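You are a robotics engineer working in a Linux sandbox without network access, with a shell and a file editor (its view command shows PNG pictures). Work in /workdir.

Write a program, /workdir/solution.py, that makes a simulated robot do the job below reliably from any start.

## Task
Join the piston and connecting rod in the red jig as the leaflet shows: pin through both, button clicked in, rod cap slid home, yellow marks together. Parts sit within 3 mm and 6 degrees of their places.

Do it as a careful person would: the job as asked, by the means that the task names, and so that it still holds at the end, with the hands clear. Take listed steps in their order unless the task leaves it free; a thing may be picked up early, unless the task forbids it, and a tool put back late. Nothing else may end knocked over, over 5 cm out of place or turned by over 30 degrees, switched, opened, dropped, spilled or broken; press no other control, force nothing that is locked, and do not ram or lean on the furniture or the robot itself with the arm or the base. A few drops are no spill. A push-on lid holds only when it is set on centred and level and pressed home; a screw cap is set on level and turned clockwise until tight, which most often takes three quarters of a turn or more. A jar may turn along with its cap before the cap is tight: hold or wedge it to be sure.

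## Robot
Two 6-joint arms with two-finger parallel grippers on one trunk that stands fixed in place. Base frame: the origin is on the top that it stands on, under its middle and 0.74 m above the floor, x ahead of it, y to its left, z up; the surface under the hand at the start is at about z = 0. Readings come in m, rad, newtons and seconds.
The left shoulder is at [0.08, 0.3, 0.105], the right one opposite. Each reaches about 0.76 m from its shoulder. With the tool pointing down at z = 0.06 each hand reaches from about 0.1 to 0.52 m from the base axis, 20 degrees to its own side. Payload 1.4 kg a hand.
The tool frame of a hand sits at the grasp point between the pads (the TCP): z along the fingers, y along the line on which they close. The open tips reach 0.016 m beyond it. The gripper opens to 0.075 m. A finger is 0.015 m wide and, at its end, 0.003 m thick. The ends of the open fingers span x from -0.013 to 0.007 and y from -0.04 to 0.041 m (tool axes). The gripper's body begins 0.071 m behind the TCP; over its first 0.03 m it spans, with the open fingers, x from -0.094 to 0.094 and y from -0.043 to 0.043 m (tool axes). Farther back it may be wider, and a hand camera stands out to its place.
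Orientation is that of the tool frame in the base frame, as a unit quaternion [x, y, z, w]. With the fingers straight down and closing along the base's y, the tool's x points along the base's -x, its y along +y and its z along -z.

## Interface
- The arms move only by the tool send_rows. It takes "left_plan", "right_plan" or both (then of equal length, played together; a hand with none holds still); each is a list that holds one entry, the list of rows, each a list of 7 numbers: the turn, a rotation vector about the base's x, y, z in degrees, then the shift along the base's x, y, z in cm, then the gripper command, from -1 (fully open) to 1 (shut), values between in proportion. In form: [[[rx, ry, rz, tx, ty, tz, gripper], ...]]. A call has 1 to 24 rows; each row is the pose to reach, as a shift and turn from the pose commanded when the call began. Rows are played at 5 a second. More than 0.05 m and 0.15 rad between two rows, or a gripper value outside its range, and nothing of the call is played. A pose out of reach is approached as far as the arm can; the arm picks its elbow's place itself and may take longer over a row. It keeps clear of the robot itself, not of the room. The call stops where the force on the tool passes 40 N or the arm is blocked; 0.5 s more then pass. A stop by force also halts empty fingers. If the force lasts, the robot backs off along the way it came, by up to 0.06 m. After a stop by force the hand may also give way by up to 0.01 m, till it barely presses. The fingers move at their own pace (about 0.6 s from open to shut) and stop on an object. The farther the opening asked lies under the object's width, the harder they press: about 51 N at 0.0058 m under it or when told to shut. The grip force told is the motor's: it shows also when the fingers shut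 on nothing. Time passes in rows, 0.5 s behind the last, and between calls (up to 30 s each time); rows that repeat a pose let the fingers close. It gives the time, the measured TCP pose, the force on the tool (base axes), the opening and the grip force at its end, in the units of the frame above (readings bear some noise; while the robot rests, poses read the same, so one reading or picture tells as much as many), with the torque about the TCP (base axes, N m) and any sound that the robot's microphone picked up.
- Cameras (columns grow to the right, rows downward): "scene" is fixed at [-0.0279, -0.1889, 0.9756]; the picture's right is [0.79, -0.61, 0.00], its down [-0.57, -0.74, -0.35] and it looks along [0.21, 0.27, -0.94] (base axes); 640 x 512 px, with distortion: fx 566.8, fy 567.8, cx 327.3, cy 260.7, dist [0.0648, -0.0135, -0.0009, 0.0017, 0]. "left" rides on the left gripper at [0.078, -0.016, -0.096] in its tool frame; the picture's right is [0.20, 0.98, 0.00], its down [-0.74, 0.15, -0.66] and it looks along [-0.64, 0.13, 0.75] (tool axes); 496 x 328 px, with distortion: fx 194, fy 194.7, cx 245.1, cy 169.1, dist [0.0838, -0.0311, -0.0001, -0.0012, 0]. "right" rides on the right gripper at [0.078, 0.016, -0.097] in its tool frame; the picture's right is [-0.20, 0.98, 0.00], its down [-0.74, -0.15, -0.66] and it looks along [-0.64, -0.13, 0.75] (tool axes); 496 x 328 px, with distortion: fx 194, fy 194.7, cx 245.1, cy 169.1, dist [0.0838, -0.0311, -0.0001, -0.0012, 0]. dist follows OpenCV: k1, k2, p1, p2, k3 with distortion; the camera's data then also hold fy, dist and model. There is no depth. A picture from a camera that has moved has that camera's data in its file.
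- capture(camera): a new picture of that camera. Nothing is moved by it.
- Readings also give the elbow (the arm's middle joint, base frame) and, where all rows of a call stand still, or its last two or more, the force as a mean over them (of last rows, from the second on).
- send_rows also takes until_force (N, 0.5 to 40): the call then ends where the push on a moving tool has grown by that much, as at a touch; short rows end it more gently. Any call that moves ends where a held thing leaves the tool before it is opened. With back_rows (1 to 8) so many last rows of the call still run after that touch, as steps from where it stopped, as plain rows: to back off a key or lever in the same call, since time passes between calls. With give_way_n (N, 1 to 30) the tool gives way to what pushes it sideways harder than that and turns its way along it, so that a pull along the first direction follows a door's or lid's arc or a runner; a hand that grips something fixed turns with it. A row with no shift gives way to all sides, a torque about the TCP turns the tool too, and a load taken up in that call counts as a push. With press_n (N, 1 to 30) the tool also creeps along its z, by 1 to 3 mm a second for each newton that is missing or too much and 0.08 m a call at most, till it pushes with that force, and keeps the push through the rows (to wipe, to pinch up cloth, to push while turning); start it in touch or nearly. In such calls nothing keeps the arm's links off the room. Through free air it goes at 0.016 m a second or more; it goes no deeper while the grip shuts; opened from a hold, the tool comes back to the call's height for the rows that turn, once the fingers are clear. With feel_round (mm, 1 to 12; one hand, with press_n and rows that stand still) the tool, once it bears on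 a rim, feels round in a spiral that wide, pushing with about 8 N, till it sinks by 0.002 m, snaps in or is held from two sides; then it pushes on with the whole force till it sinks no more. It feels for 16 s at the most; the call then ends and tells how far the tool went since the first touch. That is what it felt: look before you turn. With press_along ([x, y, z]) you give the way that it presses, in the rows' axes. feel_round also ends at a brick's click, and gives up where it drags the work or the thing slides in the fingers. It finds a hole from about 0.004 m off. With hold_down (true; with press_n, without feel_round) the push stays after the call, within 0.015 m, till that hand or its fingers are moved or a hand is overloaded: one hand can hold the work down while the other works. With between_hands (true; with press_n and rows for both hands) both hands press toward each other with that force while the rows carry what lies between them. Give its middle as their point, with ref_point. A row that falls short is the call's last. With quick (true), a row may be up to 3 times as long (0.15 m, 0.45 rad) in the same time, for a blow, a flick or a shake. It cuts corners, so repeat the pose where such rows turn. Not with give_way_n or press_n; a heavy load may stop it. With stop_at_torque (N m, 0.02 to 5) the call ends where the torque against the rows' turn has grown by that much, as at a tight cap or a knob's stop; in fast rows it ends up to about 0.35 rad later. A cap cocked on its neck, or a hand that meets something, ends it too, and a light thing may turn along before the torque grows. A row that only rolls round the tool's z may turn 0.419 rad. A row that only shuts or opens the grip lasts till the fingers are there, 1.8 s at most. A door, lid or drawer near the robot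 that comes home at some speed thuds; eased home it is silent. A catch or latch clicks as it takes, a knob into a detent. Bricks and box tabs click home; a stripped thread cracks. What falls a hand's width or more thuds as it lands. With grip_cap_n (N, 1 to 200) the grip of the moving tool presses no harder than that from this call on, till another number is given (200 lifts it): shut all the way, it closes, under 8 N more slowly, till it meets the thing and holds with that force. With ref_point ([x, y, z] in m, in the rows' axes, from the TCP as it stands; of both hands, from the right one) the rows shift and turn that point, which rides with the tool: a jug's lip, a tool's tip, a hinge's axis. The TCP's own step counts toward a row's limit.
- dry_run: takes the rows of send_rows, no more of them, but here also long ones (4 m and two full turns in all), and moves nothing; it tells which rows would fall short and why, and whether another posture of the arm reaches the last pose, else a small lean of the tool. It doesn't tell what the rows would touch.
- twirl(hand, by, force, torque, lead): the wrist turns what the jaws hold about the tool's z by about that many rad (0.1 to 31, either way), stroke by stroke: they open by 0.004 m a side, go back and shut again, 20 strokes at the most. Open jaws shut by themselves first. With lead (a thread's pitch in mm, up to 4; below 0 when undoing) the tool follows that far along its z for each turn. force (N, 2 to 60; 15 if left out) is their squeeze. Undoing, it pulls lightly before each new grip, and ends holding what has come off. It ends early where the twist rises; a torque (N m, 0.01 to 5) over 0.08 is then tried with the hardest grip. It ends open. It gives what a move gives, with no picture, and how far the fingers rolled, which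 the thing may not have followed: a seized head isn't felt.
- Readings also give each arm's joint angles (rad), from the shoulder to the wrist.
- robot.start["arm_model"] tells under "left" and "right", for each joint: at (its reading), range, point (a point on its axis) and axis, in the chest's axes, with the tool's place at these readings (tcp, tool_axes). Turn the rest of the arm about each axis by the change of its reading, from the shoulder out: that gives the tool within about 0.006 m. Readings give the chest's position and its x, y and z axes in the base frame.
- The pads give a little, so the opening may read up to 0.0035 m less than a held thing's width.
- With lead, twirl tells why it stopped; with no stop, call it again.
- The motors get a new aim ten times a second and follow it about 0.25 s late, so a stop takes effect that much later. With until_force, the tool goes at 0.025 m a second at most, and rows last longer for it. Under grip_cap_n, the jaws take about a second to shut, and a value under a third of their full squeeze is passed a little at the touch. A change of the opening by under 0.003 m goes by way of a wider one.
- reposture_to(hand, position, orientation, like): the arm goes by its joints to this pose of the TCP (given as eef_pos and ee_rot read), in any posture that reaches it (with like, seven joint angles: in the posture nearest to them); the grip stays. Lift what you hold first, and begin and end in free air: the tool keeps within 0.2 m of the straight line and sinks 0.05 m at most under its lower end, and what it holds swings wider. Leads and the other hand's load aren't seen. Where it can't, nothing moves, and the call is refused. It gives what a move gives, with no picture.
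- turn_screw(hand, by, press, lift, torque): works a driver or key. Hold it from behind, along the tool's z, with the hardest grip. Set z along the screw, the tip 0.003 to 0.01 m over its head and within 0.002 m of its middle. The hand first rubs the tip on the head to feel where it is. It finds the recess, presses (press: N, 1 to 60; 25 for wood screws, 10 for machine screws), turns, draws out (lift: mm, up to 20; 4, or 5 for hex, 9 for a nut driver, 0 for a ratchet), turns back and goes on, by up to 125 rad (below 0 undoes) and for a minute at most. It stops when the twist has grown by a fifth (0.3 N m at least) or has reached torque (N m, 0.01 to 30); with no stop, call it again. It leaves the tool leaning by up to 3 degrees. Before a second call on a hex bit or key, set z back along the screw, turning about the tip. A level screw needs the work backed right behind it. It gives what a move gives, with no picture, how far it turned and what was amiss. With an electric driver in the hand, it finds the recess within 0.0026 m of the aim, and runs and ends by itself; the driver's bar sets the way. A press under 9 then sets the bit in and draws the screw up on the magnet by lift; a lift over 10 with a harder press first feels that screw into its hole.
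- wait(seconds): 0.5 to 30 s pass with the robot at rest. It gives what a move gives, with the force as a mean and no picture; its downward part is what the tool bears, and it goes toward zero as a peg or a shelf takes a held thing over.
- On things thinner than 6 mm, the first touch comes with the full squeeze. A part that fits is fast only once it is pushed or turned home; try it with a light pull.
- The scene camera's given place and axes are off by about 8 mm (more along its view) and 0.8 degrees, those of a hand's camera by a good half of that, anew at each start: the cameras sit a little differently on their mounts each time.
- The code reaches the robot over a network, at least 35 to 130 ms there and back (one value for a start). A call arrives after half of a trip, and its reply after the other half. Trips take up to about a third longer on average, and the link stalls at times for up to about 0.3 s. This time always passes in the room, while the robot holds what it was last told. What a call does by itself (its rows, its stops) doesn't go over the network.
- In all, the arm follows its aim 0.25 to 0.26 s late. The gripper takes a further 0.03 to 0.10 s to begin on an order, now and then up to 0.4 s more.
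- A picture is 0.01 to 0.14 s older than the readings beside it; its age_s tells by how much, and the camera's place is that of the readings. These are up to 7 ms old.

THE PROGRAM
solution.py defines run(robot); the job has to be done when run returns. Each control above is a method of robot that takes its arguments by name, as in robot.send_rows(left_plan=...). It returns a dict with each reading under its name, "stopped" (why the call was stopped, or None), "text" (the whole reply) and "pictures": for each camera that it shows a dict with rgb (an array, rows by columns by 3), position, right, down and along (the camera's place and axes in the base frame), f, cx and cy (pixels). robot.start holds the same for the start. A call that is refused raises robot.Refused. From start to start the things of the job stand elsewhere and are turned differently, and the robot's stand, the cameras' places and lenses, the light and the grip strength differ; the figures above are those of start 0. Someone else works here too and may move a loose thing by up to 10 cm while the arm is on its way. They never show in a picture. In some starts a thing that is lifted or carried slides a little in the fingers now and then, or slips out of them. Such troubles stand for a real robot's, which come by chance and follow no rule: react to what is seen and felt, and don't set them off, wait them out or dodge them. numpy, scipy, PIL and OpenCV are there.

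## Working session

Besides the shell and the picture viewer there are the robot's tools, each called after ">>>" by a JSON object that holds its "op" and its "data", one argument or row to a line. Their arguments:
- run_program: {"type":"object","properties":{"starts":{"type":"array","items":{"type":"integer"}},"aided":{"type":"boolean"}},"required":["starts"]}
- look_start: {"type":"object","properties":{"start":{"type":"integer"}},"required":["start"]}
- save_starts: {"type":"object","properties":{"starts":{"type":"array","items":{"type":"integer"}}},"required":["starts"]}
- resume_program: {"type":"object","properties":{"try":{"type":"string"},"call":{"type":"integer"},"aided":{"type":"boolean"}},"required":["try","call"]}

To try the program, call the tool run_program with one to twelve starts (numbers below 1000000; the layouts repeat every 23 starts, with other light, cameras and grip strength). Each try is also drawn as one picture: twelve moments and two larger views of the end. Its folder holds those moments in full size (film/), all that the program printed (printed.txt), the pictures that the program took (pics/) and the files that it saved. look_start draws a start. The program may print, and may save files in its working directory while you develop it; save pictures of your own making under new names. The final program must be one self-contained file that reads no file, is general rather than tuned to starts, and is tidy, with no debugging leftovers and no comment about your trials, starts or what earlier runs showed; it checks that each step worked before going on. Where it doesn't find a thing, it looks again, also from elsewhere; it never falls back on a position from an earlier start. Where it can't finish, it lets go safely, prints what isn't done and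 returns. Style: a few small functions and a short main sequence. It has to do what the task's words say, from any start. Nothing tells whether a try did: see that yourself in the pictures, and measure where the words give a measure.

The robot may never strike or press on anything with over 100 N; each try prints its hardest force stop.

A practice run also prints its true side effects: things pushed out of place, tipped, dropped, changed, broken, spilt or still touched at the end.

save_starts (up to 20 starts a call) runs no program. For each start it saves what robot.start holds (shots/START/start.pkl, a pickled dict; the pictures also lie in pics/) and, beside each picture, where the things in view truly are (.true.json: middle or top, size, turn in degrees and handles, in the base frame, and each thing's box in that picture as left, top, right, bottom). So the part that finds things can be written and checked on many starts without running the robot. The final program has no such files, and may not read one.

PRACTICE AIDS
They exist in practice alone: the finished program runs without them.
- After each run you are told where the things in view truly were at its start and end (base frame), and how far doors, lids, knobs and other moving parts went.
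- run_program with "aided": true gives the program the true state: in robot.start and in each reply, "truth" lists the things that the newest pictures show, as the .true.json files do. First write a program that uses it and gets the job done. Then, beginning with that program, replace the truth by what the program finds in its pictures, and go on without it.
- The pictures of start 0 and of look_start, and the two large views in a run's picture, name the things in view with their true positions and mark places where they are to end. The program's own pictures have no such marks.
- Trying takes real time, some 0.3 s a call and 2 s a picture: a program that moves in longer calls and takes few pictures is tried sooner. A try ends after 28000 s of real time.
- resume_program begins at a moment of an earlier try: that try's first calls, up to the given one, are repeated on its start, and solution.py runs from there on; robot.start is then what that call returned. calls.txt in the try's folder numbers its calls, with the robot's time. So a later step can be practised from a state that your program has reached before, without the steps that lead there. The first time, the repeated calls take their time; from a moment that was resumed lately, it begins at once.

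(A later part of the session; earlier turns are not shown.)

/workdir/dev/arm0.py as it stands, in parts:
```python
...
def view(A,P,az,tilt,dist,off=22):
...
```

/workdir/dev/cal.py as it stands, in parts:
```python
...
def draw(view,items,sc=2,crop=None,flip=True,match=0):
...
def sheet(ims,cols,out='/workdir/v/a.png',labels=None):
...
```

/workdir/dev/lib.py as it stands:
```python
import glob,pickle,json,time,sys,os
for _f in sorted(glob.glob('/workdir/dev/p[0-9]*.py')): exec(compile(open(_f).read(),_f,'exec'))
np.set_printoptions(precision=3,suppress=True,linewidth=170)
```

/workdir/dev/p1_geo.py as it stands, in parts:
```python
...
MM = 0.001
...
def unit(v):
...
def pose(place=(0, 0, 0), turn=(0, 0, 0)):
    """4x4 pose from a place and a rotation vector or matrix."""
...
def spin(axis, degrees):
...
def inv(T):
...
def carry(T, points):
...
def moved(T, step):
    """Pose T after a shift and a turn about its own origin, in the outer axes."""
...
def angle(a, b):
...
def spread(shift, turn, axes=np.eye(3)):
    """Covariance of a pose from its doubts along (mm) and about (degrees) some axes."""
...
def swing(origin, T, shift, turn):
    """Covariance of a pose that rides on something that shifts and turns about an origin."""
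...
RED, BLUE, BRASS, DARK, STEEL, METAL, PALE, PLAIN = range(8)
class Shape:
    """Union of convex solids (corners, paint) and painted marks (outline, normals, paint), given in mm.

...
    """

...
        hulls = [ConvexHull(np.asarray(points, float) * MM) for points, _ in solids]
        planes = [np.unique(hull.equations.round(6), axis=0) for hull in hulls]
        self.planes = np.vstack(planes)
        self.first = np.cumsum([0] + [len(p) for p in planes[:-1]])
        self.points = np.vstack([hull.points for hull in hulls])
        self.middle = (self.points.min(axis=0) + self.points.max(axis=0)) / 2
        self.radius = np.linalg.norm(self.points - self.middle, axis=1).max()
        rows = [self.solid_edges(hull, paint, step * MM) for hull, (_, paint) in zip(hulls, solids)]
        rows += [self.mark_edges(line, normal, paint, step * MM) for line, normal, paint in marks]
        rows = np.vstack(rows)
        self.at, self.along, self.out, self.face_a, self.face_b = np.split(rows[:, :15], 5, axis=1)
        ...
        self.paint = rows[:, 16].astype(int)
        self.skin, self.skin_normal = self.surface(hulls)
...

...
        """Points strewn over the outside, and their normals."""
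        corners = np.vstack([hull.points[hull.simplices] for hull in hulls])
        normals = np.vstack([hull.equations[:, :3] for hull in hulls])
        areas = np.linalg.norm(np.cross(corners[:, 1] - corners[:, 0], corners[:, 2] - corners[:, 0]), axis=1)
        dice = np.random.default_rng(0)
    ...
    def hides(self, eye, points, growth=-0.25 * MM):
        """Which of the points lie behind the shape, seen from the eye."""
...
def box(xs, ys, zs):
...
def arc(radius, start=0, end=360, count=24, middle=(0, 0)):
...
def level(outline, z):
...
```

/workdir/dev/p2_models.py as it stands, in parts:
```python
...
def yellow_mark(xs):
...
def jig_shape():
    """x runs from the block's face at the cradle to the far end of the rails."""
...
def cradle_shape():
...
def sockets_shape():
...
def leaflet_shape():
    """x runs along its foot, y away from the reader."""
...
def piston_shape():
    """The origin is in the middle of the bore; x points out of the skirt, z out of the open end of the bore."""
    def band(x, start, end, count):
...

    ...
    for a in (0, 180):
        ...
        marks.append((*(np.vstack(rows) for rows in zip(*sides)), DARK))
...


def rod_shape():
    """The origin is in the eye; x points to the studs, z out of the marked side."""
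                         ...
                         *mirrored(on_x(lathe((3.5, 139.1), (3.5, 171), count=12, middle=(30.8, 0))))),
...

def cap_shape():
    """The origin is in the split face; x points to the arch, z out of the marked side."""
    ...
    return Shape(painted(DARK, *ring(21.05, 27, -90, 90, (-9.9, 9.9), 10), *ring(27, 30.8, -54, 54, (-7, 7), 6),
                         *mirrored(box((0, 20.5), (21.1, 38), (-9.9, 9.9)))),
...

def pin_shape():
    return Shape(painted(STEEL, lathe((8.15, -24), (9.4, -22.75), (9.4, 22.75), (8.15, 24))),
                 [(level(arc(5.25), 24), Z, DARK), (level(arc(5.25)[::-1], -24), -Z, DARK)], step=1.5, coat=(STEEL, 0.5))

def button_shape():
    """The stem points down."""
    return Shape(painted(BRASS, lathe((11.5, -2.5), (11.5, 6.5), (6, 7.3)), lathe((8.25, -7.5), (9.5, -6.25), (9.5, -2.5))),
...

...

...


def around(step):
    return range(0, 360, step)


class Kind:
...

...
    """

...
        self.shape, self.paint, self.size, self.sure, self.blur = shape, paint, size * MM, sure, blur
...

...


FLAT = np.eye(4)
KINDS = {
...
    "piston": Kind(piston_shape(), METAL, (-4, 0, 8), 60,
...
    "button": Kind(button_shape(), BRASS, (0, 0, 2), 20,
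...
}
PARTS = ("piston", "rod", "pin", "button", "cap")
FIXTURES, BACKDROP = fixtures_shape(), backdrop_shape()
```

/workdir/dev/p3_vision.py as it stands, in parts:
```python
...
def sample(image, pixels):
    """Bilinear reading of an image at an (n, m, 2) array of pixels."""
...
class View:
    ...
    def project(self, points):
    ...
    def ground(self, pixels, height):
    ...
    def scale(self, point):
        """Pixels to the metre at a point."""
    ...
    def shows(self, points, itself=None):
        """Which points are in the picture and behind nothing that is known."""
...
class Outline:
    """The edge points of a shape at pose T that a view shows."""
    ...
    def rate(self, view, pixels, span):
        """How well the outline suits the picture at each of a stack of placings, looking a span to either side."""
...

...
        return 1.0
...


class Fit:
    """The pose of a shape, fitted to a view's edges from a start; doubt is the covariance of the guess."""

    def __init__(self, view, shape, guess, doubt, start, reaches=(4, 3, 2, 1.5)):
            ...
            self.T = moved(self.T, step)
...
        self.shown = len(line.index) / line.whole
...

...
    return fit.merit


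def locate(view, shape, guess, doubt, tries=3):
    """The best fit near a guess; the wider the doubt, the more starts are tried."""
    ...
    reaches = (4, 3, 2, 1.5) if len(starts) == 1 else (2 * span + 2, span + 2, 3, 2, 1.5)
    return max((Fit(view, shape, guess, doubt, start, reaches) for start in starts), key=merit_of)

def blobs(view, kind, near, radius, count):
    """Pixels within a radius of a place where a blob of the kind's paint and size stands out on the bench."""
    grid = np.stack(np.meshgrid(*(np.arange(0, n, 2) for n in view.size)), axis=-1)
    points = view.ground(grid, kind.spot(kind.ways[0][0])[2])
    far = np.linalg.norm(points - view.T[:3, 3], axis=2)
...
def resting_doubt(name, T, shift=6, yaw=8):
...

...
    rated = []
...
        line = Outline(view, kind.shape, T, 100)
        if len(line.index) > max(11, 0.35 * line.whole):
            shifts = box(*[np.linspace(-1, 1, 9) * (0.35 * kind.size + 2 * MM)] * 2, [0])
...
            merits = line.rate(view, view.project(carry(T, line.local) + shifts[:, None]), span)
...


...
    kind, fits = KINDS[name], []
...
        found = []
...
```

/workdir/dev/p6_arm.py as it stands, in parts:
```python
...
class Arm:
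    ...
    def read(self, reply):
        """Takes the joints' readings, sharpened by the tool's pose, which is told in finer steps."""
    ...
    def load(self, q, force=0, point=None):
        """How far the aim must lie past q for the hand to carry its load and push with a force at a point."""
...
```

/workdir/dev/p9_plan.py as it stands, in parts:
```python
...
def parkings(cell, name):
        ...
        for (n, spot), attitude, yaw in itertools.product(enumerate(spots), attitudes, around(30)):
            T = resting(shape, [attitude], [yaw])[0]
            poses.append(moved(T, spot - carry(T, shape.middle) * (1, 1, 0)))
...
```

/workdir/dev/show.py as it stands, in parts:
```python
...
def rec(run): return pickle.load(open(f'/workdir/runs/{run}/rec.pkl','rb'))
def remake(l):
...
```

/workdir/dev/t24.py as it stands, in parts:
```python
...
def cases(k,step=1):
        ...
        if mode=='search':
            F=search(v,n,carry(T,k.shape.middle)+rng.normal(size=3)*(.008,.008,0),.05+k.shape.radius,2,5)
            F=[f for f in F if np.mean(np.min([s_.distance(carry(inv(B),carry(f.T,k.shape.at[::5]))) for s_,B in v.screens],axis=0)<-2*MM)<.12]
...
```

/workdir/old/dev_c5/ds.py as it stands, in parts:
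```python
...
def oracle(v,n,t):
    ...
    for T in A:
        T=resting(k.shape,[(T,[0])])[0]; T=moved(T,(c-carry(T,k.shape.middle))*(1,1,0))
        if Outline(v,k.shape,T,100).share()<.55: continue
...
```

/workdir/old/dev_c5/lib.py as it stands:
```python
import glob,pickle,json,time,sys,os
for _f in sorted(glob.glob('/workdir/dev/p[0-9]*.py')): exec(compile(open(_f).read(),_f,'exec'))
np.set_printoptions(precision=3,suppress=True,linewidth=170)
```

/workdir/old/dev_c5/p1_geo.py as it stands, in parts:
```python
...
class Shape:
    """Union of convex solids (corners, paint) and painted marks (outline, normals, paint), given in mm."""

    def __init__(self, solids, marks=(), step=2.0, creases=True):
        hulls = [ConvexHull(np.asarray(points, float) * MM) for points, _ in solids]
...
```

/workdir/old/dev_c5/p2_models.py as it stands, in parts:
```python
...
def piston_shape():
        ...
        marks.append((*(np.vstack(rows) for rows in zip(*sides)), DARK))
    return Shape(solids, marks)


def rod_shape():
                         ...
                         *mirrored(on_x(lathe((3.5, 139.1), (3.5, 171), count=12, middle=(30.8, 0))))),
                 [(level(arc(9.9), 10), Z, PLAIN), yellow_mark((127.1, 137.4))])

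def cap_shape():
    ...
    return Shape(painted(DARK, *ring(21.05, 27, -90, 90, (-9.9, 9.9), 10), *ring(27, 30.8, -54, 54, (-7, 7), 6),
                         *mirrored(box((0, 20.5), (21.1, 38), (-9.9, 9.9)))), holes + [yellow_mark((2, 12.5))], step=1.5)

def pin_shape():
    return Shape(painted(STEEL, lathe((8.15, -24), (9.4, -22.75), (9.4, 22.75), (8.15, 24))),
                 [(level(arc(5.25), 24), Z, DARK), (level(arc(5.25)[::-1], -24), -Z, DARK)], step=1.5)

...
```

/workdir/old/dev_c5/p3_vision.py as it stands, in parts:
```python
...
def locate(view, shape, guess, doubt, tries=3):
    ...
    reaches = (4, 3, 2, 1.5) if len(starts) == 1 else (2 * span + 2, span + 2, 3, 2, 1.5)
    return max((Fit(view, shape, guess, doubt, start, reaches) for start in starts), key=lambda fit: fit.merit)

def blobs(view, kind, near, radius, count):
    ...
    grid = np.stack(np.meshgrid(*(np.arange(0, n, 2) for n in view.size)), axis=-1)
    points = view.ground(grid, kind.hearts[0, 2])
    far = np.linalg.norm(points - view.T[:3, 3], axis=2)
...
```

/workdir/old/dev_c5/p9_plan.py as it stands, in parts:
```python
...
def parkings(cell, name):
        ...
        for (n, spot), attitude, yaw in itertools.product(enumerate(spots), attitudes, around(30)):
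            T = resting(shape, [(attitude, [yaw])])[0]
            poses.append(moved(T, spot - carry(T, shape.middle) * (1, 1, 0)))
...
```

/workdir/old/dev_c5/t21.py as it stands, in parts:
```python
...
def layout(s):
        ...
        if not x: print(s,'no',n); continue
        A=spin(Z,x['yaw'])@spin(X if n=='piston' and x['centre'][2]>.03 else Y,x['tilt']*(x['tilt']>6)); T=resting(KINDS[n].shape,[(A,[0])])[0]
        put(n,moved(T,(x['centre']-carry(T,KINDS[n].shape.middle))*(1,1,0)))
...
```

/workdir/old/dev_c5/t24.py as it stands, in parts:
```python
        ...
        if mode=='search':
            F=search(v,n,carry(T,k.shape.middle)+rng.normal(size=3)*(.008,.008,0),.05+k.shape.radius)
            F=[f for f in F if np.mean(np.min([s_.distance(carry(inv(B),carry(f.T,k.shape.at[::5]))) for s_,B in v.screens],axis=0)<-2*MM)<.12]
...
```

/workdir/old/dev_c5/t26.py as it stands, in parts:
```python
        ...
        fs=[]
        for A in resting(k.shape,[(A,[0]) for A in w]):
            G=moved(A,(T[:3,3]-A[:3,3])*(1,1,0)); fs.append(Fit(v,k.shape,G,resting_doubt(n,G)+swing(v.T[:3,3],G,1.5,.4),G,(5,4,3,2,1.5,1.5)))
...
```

```bash
cd /workdir/dev; export OMP_NUM_THREADS=1; mkdir -p ../old; cp -r . ../old/dev_c5; python - <<'EOF'
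import re
def sub(f,a,b):
    s=open(f).read(); assert s.count(a)==1,(f,a,s.count(a)); open(f,'w').write(s.replace(a,b))
# ---- shapes: paint of the skin
sub('p1_geo.py','''        self.skin, self.skin_normal = self.surface(hulls)

    def surface(self, hulls, count=500):
        """Points strewn over the outside, and their normals."""
        corners = np.vstack([hull.points[hull.simplices] for hull in hulls])
        normals = np.vstack([hull.equations[:, :3] for hull in hulls])
''','''        self.skin, self.skin_normal = self.surface(hulls)
        self.coat = coat

    def surface(self, hulls, count=400):
        """Points strewn over the outside, and their normals."""
        corners = np.vstack([hull.points[hull.simplices] for hull in hulls])
        normals = np.vstack([hull.equations[:, :3] for hull in hulls])
''')
sub('p1_geo.py','def __init__(self, solids, marks=(), step=2.0, creases=True):','def __init__(self, solids, marks=(), step=2.0, creases=True, coat=None):')
sub('p1_geo.py','"""Union of convex solids (corners, paint) and painted marks (outline, normals, paint), given in mm."""',
 '"""Union of convex solids (corners, paint) and painted marks (outline, normals, paint), given in mm.\n\n    The coat is a paint and the share of the faces that shows it at least.\n    """')
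sub('p2_models.py','    return Shape(solids, marks)\n','    return Shape(solids, marks, coat=(METAL, 0.6))\n')
sub('p2_models.py','[(level(arc(9.9), 10), Z, PLAIN), yellow_mark((127.1, 137.4))])','[(level(arc(9.9), 10), Z, PLAIN), yellow_mark((127.1, 137.4))], coat=(DARK, 0.45))')
sub('p2_models.py','(-9.9, 9.9)))), holes + [yellow_mark((2, 12.5))], step=1.5)','(-9.9, 9.9)))),\n                 holes + [yellow_mark((2, 12.5))], step=1.5, coat=(DARK, 0.45))')
sub('p2_models.py','-Z, DARK)], step=1.5)','-Z, DARK)], step=1.5, coat=(STEEL, 0.5))')
sub('p2_models.py','''(9.5, -2.5))),
                 step=1.2)''','''(9.5, -2.5))),
                 step=1.2, coat=(BRASS, 0.7))''')
s=open('p2_models.py').read(); a=s.index('def resting('); b=s.index('PARTS = (')
s=s[:a]+'''def resting(shape, attitudes, yaws=(0,)):
    """Poses on the bench for some attitudes, each with some turns about the vertical."""
    return np.array([pose((0, 0, -carry(T, shape.points)[:, 2].min())) @ spin(Z, yaw) @ T for T in attitudes for yaw in yaws])


def around(step):
    return range(0, 360, step)


class Kind:
    """A shape, a blob of paint to spot it by (place and size, mm) and the ways in which it rests on the bench.

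    A way lists attitudes, turns about the vertical and an allowance for the faint edges that it shows.
    """

    def __init__(self, shape, paint, heart, size, ways, sure=0.45, blur=0.3):
        self.shape, self.paint, self.size, self.sure, self.blur = shape, paint, size * MM, sure, blur
        self.ways = [resting(shape, attitudes, yaws) for attitudes, yaws, _ in ways]
        self.allowances, self.heart = np.array([way[2] for way in ways]), np.array(heart) * MM

    def spot(self, T):
        """Where the blob appears for a resting pose."""
        return np.r_[carry(T, self.heart)[:2], 0.88 * carry(T, self.shape.points)[:, 2].max()]


FLAT = np.eye(4)
KINDS = {
    "jig": Kind(jig_shape(), RED, (95, 0, 40), 90, [([FLAT], range(-170, -9, 4), 0)], 0.4),
    "cradle": Kind(cradle_shape(), BLUE, (0, 0, 0), 60, [], 0.25, 1.5),
    "sockets": Kind(sockets_shape(), BLUE, (0, 0, 0), 40, [], 0.25, 1.0),
    "leaflet": Kind(leaflet_shape(), PALE, (0, 0, 0), 0, [], 0.4, 3.0),
    "piston": Kind(piston_shape(), METAL, (-4, 0, 8), 60,
                   [([spin(X, roll) for roll in (-25, 0, 25)], around(20), 0),
                    ([spin(X, roll) for roll in (-120, -90, -60, 60, 90, 120)], around(20), 0),
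                    ([spin(Y, 90)], around(30), 0)], 0.37),
    "rod": Kind(rod_shape(), BRASS, (132, -31, 10), 10, [([FLAT], around(5), 0)], 0.38),
    "pin": Kind(pin_shape(), METAL, (0, 0, 0), 19, [([FLAT], [0], 0), ([spin(Y, 90)], range(0, 180, 15), 0)]),
    "button": Kind(button_shape(), BRASS, (0, 0, 2), 20,
                   [([FLAT], [0], 0), ([spin(Y, 180)], [0], 0.18), ([spin(Y, 90)], around(30), 0.1),
                    ([spin(Y, 62)], around(30), 0.03)]),
    "cap": Kind(cap_shape(), BRASS, (7, -31, 10), 10, [([FLAT], around(10), 0)], 0.38),
}
'''+s[b:]
open('p2_models.py','w').write(s)
sub('p9_plan.py','resting(shape, [(attitude, [yaw])])[0]','resting(shape, [attitude], [yaw])[0]')
sub('p3_vision.py','''class Fit:
''','''def filled(view, shape, T):
    """How fully the faces of a shape at pose T show its coat, from 0 to 1."""
    if not shape.coat:
        return 1.0
    (paint, share), eye = shape.coat, carry(inv(T), view.T[:3, 3])
    sight = unit(eye - shape.skin)
    facing = np.einsum("ij,ij->i", sight, shape.skin_normal)
    mirrors_bench = (paint in (STEEL, METAL)) & ((2 * facing[:, None] * shape.skin_normal - sight) @ T[2, :3] < 0.3)
    points = shape.skin[(facing > 0.25) & ~mirrors_bench]
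    points = carry(T, points[~shape.hides(eye, points)])
    points = points[view.shows(points, shape)]
    return min(sample(view.paints[paint], view.project(points)[None]).mean() / share, 1) if len(points) > 5 else 1.0


class Fit:
''')
sub('p3_vision.py','self.score = np.mean(strength * np.exp(-(miss / 0.8) ** 2))','self.score = np.mean(strength * np.exp(-(miss / 0.8) ** 2)) * filled(view, shape, self.T)')
sub('p3_vision.py','view.ground(grid, kind.hearts[0, 2])','view.ground(grid, kind.spot(kind.ways[0][0])[2])')
s=open('p3_vision.py').read(); a=s.index('def search(')
s=s[:a]+'''def seeds(view, kind, pixel, rests):
    """Resting poses that put a kind's blob on a pixel, each with its merit, the best first."""
    rated = []
    for rest in rests:
        spot = kind.spot(rest)
        T = moved(rest, view.ground(pixel, spot[2]) - spot)
        line = Outline(view, kind.shape, T, 100)
        if len(line.index) > max(11, 0.35 * line.whole):
            shifts = box(*[np.linspace(-1, 1, 9) * (0.35 * kind.size + 2 * MM)] * 2, [0])
            span = np.clip(0.07 * kind.size * view.scale(T[:3, 3]), 1.5, 6)
            merits = line.rate(view, view.project(carry(T, line.local) + shifts[:, None]), span)
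            rated.append((merits.max(), moved(T, shifts[merits.argmax()])))
    return [T for _, T in sorted(rated, key=lambda row: -row[0])]


def search(view, name, near, radius, count=3, tries=3):
    """Fits of a thing that rests on the bench within a radius of a place, for each blob and way; the best first."""
    kind, fits = KINDS[name], []
    for pixel, (way, rests) in itertools.product(blobs(view, kind, near, radius, count), enumerate(kind.ways)):
        found = []
        for T in seeds(view, kind, pixel, rests)[:tries]:
            doubt = resting_doubt(name, T) + swing(view.T[:3, 3], T, 1.5, 0.4)
            span = np.clip(0.07 * kind.size * view.scale(T[:3, 3]), 1.5, 6)
            fit = Fit(view, kind.shape, T, doubt, T, (2 * span + 2, span + 2, 3, 2, 1.5))
            found.append(max(fit, locate(view, kind.shape, T, doubt), key=merit_of) if tries > 3 else fit)
        for fit in sorted(found, key=merit_of)[-1:]:
            fit.way, fit.merit = way, fit.merit * (1 + kind.allowances[way] / 0.55)
            fits.append(fit)
    return sorted(fits, key=merit_of, reverse=True)
'''
s=s.replace('''def locate(view''','''def merit_of(fit):
    return fit.merit


def locate(view''').replace('for start in starts), key=lambda fit: fit.merit)','for start in starts), key=merit_of)')
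open('p3_vision.py','w').write(s)
for f in('ds.py','t21.py','t26.py'):
    s=open(f).read(); s=s.replace('[(T,[0])]','[T]').replace('[(A,[0])]','[A]').replace('[(A,[0]) for A in w]','w'); open(f,'w').write(s)
sub('t24.py','.05+k.shape.radius)','.05+k.shape.radius,2,5)')
EOF
(python t24.py 0 search 1 > /tmp/o0 &  python t24.py 1 search 1 > /tmp/o1; wait); cat /tmp/o0 /tmp/o1; python - <<'EOF'
import pickle
for k in (0,1):
  for b in pickle.load(open(f'/tmp/bad{k}.pkl','rb')): print(k,b[:6])
EOF
```

```text
piston 27 ok 0.70 falsely sure 0.11 time 4.61
rod 17 ok 1.00 falsely sure 0.00 time 3.70
pin 23 ok 1.00 falsely sure 0.00 time 2.09
button 38 ok 0.97 falsely sure 0.03 time 2.26
cap 29 ok 0.97 falsely sure 0.00 time 1.41
button 38 ok 0.97 falsely sure 0.00 time 2.45
piston 35 ok 0.89 falsely sure 0.03 time 4.82
pin 24 ok 1.00 falsely sure 0.00 time 1.86
cap 29 ok 0.97 falsely sure 0.00 time 1.57
rod 20 ok 1.00 falsely sure 0.00 time 3.62
0 ('014_start1', 20, 'piston', np.float64(0.57), np.float64(0.36), array([ 26., 172.]))
0 ('015_start5', 18, 'piston', np.float64(0.44), np.float64(0.35), array([ 1., 83.]))
0 ('015_start5', 19, 'piston', np.float64(0.66), None, array([99, 99]))
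0 ('015_start5', 29, 'piston', np.float64(0.67), None, array([99, 99]))
0 ('016_start1', 25, 'button', np.float64(0.61), np.float64(0.48), array([  1., 177.]))
0 ('016_start13', 15, 'piston', np.float64(0.49), np.float64(0.32), array([12., 73.]))
0 ('016_start18', 5, 'cap', np.float64(0.46), np.float64(0.36), array([5., 9.]))
0 ('016_start18', 10, 'piston', np.float64(0.51), np.float64(0.49), array([  0., 175.]))
0 ('016_start18', 11, 'piston', np.float64(0.89), np.float64(0.89), array([ 0., 57.]))
0 ('016_start21', 6, 'piston', np.float64(0.56), np.float64(0.37), array([  6., 170.]))
1 ('014_start21', 19, 'cap', np.float64(0.45), np.float64(0.29), array([12., 18.]))
1 ('015_start1', 11, 'button', np.float64(0.54), np.float64(0.42), array([  1., 178.]))
1 ('015_start1', 27, 'piston', np.float64(0.6), np.float64(0.42), array([13., 97.]))
1 ('015_start9', 9, 'piston', np.float64(0.61), np.float64(0.34), array([  7., 178.]))
1 ('015_start9', 22, 'piston', np.float64(0.54), np.float64(0.24), array([23., 96.]))
1 ('016_start7', 16, 'piston', np.float64(0.59), np.float64(0.29), array([13., 70.]))
```

```bash
cd /workdir/dev; export OMP_NUM_THREADS=1; cat > t27.py <<'EOF'
"pictures of the benchmark's failures"
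from t24 import *
ims=[];lab=[]
for k in (0,1):
    B={(b[0],b[1],b[2]):b for b in pickle.load(open(f'/tmp/bad{k}.pkl','rb'))}
    for d,v,n,T,s in cases(k):
        b=B.get((d['run'],d['i'],n))
        if b and n==sys.argv[1]:
            sh=KINDS[n].shape; h=int(sh.radius*v.scale(T[:3,3])*1.5); sc=120/h; c=(carry(T,sh.middle),h)
            ims+=[draw(v,[(sh,T)],sc,c),draw(v,[(sh,b[6])] if b[6] is not None else [],sc,c)]; lab+=[f"{d['run'][9:]}.{d['i']} {s:.2f} f{filled(v,sh,T):.2f}",f'{b[4]}']
sheet(ims,8,labels=lab)
EOF
python t27.py piston
```

```text
(no output)
```

View /workdir/v/a.png

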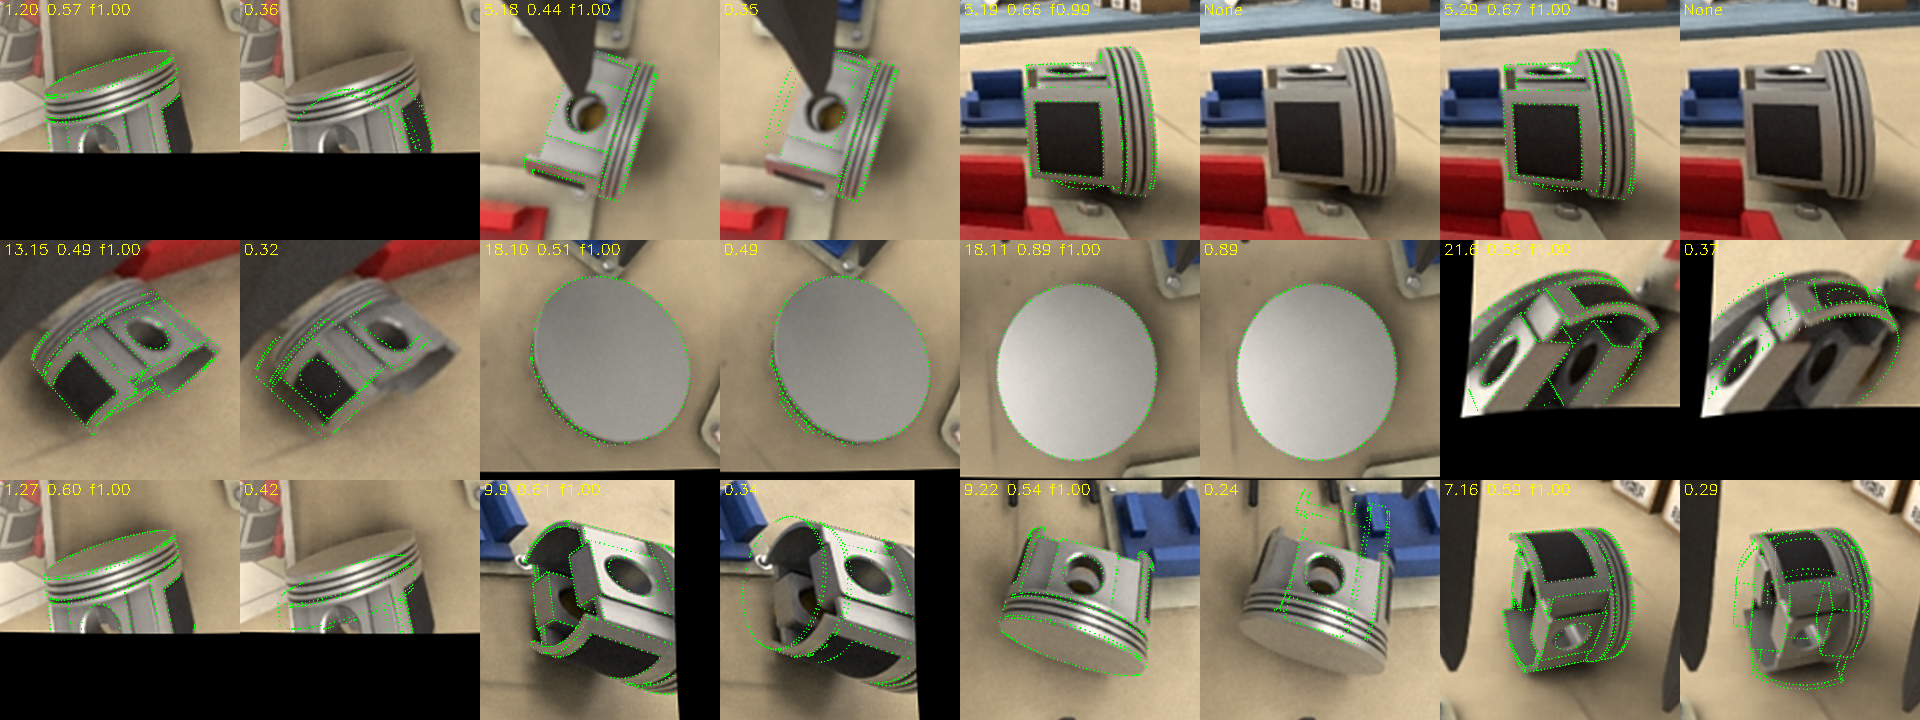

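```bash
cd /workdir/dev; export OMP_NUM_THREADS=1; cat > t28.py <<'EOF'
from t10 import *
for run in sys.argv[1:]:
    R=rec(run); S=collections.defaultdict(list)
    for l in R['looks']:
        v=remake(l)
        for n,(s,sh,su,T) in l['fits'].items():
            if n in PARTS and s>KINDS[n].sure: S[n,any(a['held']==n for a in l['arms'].values())].append((filled(v,KINDS[n].shape,T),s,l['call']))
    for k,r in sorted(S.items()):
        r=np.array(r); print(run,k,len(r),'score',np.percentile(r[:,1],[10,50]),'low fills',[(int(c),round(float(f),2),round(float(s),2)) for f,s,c in r if f<.9])
EOF
python t28.py 017_start3 017_start11 017_start6; grep -n "heard" -r /workdir/runs/017_start11/calls.txt | head; python - <<'EOF'
import pickle
R=pickle.load(open('/workdir/runs/017_start11/rec.pkl','rb'))
for i,(k,kw,r) in enumerate(R['calls']):
    if r.get('heard'): print(i,k,repr(r['heard']),r['text'][-300:])
print(R['calls'][100][2].keys())
EOF
```

```text
017_start3 ('button', False) 10 score [0.622 0.747] low fills []
017_start3 ('button', True) 5 score [0.609 0.621] low fills []
017_start3 ('cap', False) 13 score [0.542 0.603] low fills [(261, 0.78, 0.6)]
017_start3 ('cap', True) 7 score [0.618 0.63 ] low fills []
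017_start3 ('pin', False) 3 score [0.625 0.647] low fills []
017_start3 ('pin', True) 4 score [0.756 0.812] low fills []
017_start3 ('piston', False) 20 score [0.549 0.585] low fills []
017_start3 ('piston', True) 5 score [0.535 0.545] low fills []
017_start3 ('rod', False) 32 score [0.478 0.594] low fills [(261, 0.75, 0.49)]
017_start3 ('rod', True) 6 score [0.475 0.604] low fills []
017_start11 ('button', False) 14 score [0.613 0.706] low fills [(74, 0.86, 0.59)]
017_start11 ('button', True) 5 score [0.539 0.635] low fills []
017_start11 ('cap', False) 15 score [0.482 0.594] low fills []
017_start11 ('cap', True) 8 score [0.599 0.635] low fills []
017_start11 ('pin', False) 4 score [0.62  0.652] low fills []
017_start11 ('pin', True) 5 score [0.789 0.833] low fills []
017_start11 ('piston', False) 24 score [0.49  0.565] low fills []
017_start11 ('piston', True) 5 score [0.481 0.495] low fills []
017_start11 ('rod', False) 31 score [0.465 0.567] low fills []
017_start11 ('rod', True) 6 score [0.5   0.536] low fills []
017_start6 ('button', False) 3 score [0.63  0.665] low fills []
017_start6 ('cap', False) 10 score [0.6   0.672] low fills []
017_start6 ('pin', False) 4 score [0.519 0.68 ] low fills [(55, 0.9, 0.48), (162, 0.52, 0.75)]
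017_start6 ('piston', False) 12 score [0.411 0.511] low fills []
017_start6 ('piston', True) 7 score [0.572 0.595] low fills []
017_start6 ('rod', False) 18 score [0.468 0.616] low fills []
017_start6 ('rod', True) 5 score [0.572 0.604] low fills []
180 send_rows 'snap' pper_force: 58.1
right_joint angles: [1.098, 0.443, 0.0, 1.361, 0.974, 1.403, -0.4]
right_elbow: [0.1211, -0.181, 0.343]
right joints allow a turn about the tool's z of: [2.443, -1.571]
chest position: [-0.0, -0.0001, 0.105]
chest axes: [[1.0, 0.0, 0.0], [0.0, 1.0, 0.0], [0.0, 0.0, 1.0]]
heard: snap
dict_keys(['stopped', 'text', 'time_s', 'left_eef_pos', 'left_ee_rot', 'left_contact_force', 'left_mean force', 'left_torque', 'left_gripper_width', 'left_gripper_force', 'left_joint angles', 'left_elbow', 'right_eef_pos', 'right_ee_rot', 'right_contact_force', 'right_mean force', 'right_torque', 'right_gripper_width', 'right_gripper_force', 'right_joint angles', 'right_elbow', "right joints allow a turn about the tool's z of", 'chest position', 'chest axes', 'truth', 'wall'])
```

```bash
cd /workdir/dev; export OMP_NUM_THREADS=1; cat > t29.py <<'EOF'
from t10 import *
ims=[];lab=[];sh=KINDS['pin'].shape
for run,a,b in (('017_start3',140,185),('017_start11',122,172)):
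    R=rec(run)
    for l in R['looks']:
        if a<=l['call']<=b and 'piston' in l['fits'] and l['fits']['piston'][0]>.4 and not any(x['held'] for x in l['arms'].values()):
            l['things'].pop('pin',0); v=remake(l); P=l['things']['piston']; o=''
            for z in (-3,-1.5,0,2,7,14,18):
                T=P@pose((0,0,z*MM)); f=Fit(v,sh,T,spread((.5,.5,.7),.5),T,(2,1.5)); o+=f' {z}:{f.score:.2f}/{f.shown:.1f}/{filled(v,sh,T):.1f}'
            print(run,l['call'],f'{angle(P[:3,3]-v.T[:3,3],-Z):.0f}',o)
            c=(carry(P,(0,0,.026)),26); ims+=[draw(v,[],4.5,c)]; lab+=[l['call']]
sheet(ims,8,labels=lab)
EOF
python t29.py
```

```text
017_start3 143 38  -3:0.00/0.0/1.0 -1.5:0.00/0.0/1.0 0:0.00/0.0/1.0 2:0.00/0.0/1.0 7:0.32/0.5/1.0 14:0.22/0.6/1.0 18:0.19/0.6/1.0
017_start3 147 20  -3:0.00/0.0/1.0 -1.5:0.00/0.0/1.0 0:0.00/0.0/1.0 2:0.00/0.0/1.0 7:0.01/0.7/0.0 14:0.09/0.7/0.3 18:0.15/0.7/0.6
017_start3 174 11  -3:0.00/0.0/1.0 -1.5:0.00/0.0/1.0 0:0.00/0.0/1.0 2:0.00/0.0/1.0 7:0.31/0.8/1.0 14:0.25/0.8/1.0 18:0.27/0.8/1.0
017_start11 127 26  -3:0.00/0.0/1.0 -1.5:0.00/0.0/1.0 0:0.00/0.0/1.0 2:0.00/0.0/1.0 7:0.05/0.5/0.2 14:0.19/0.6/1.0 18:0.21/0.6/1.0
017_start11 129 10  -3:0.00/0.0/1.0 -1.5:0.00/0.0/1.0 0:0.00/0.0/1.0 2:0.00/0.0/1.0 7:0.00/0.8/0.0 14:0.06/0.8/0.3 18:0.08/0.8/0.5
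017_start11 162 20  -3:0.00/0.0/1.0 -1.5:0.00/0.0/1.0 0:0.00/0.0/1.0 2:0.00/0.0/1.0 7:0.34/0.7/1.0 14:0.32/0.7/1.0 18:0.21/0.7/1.0
```

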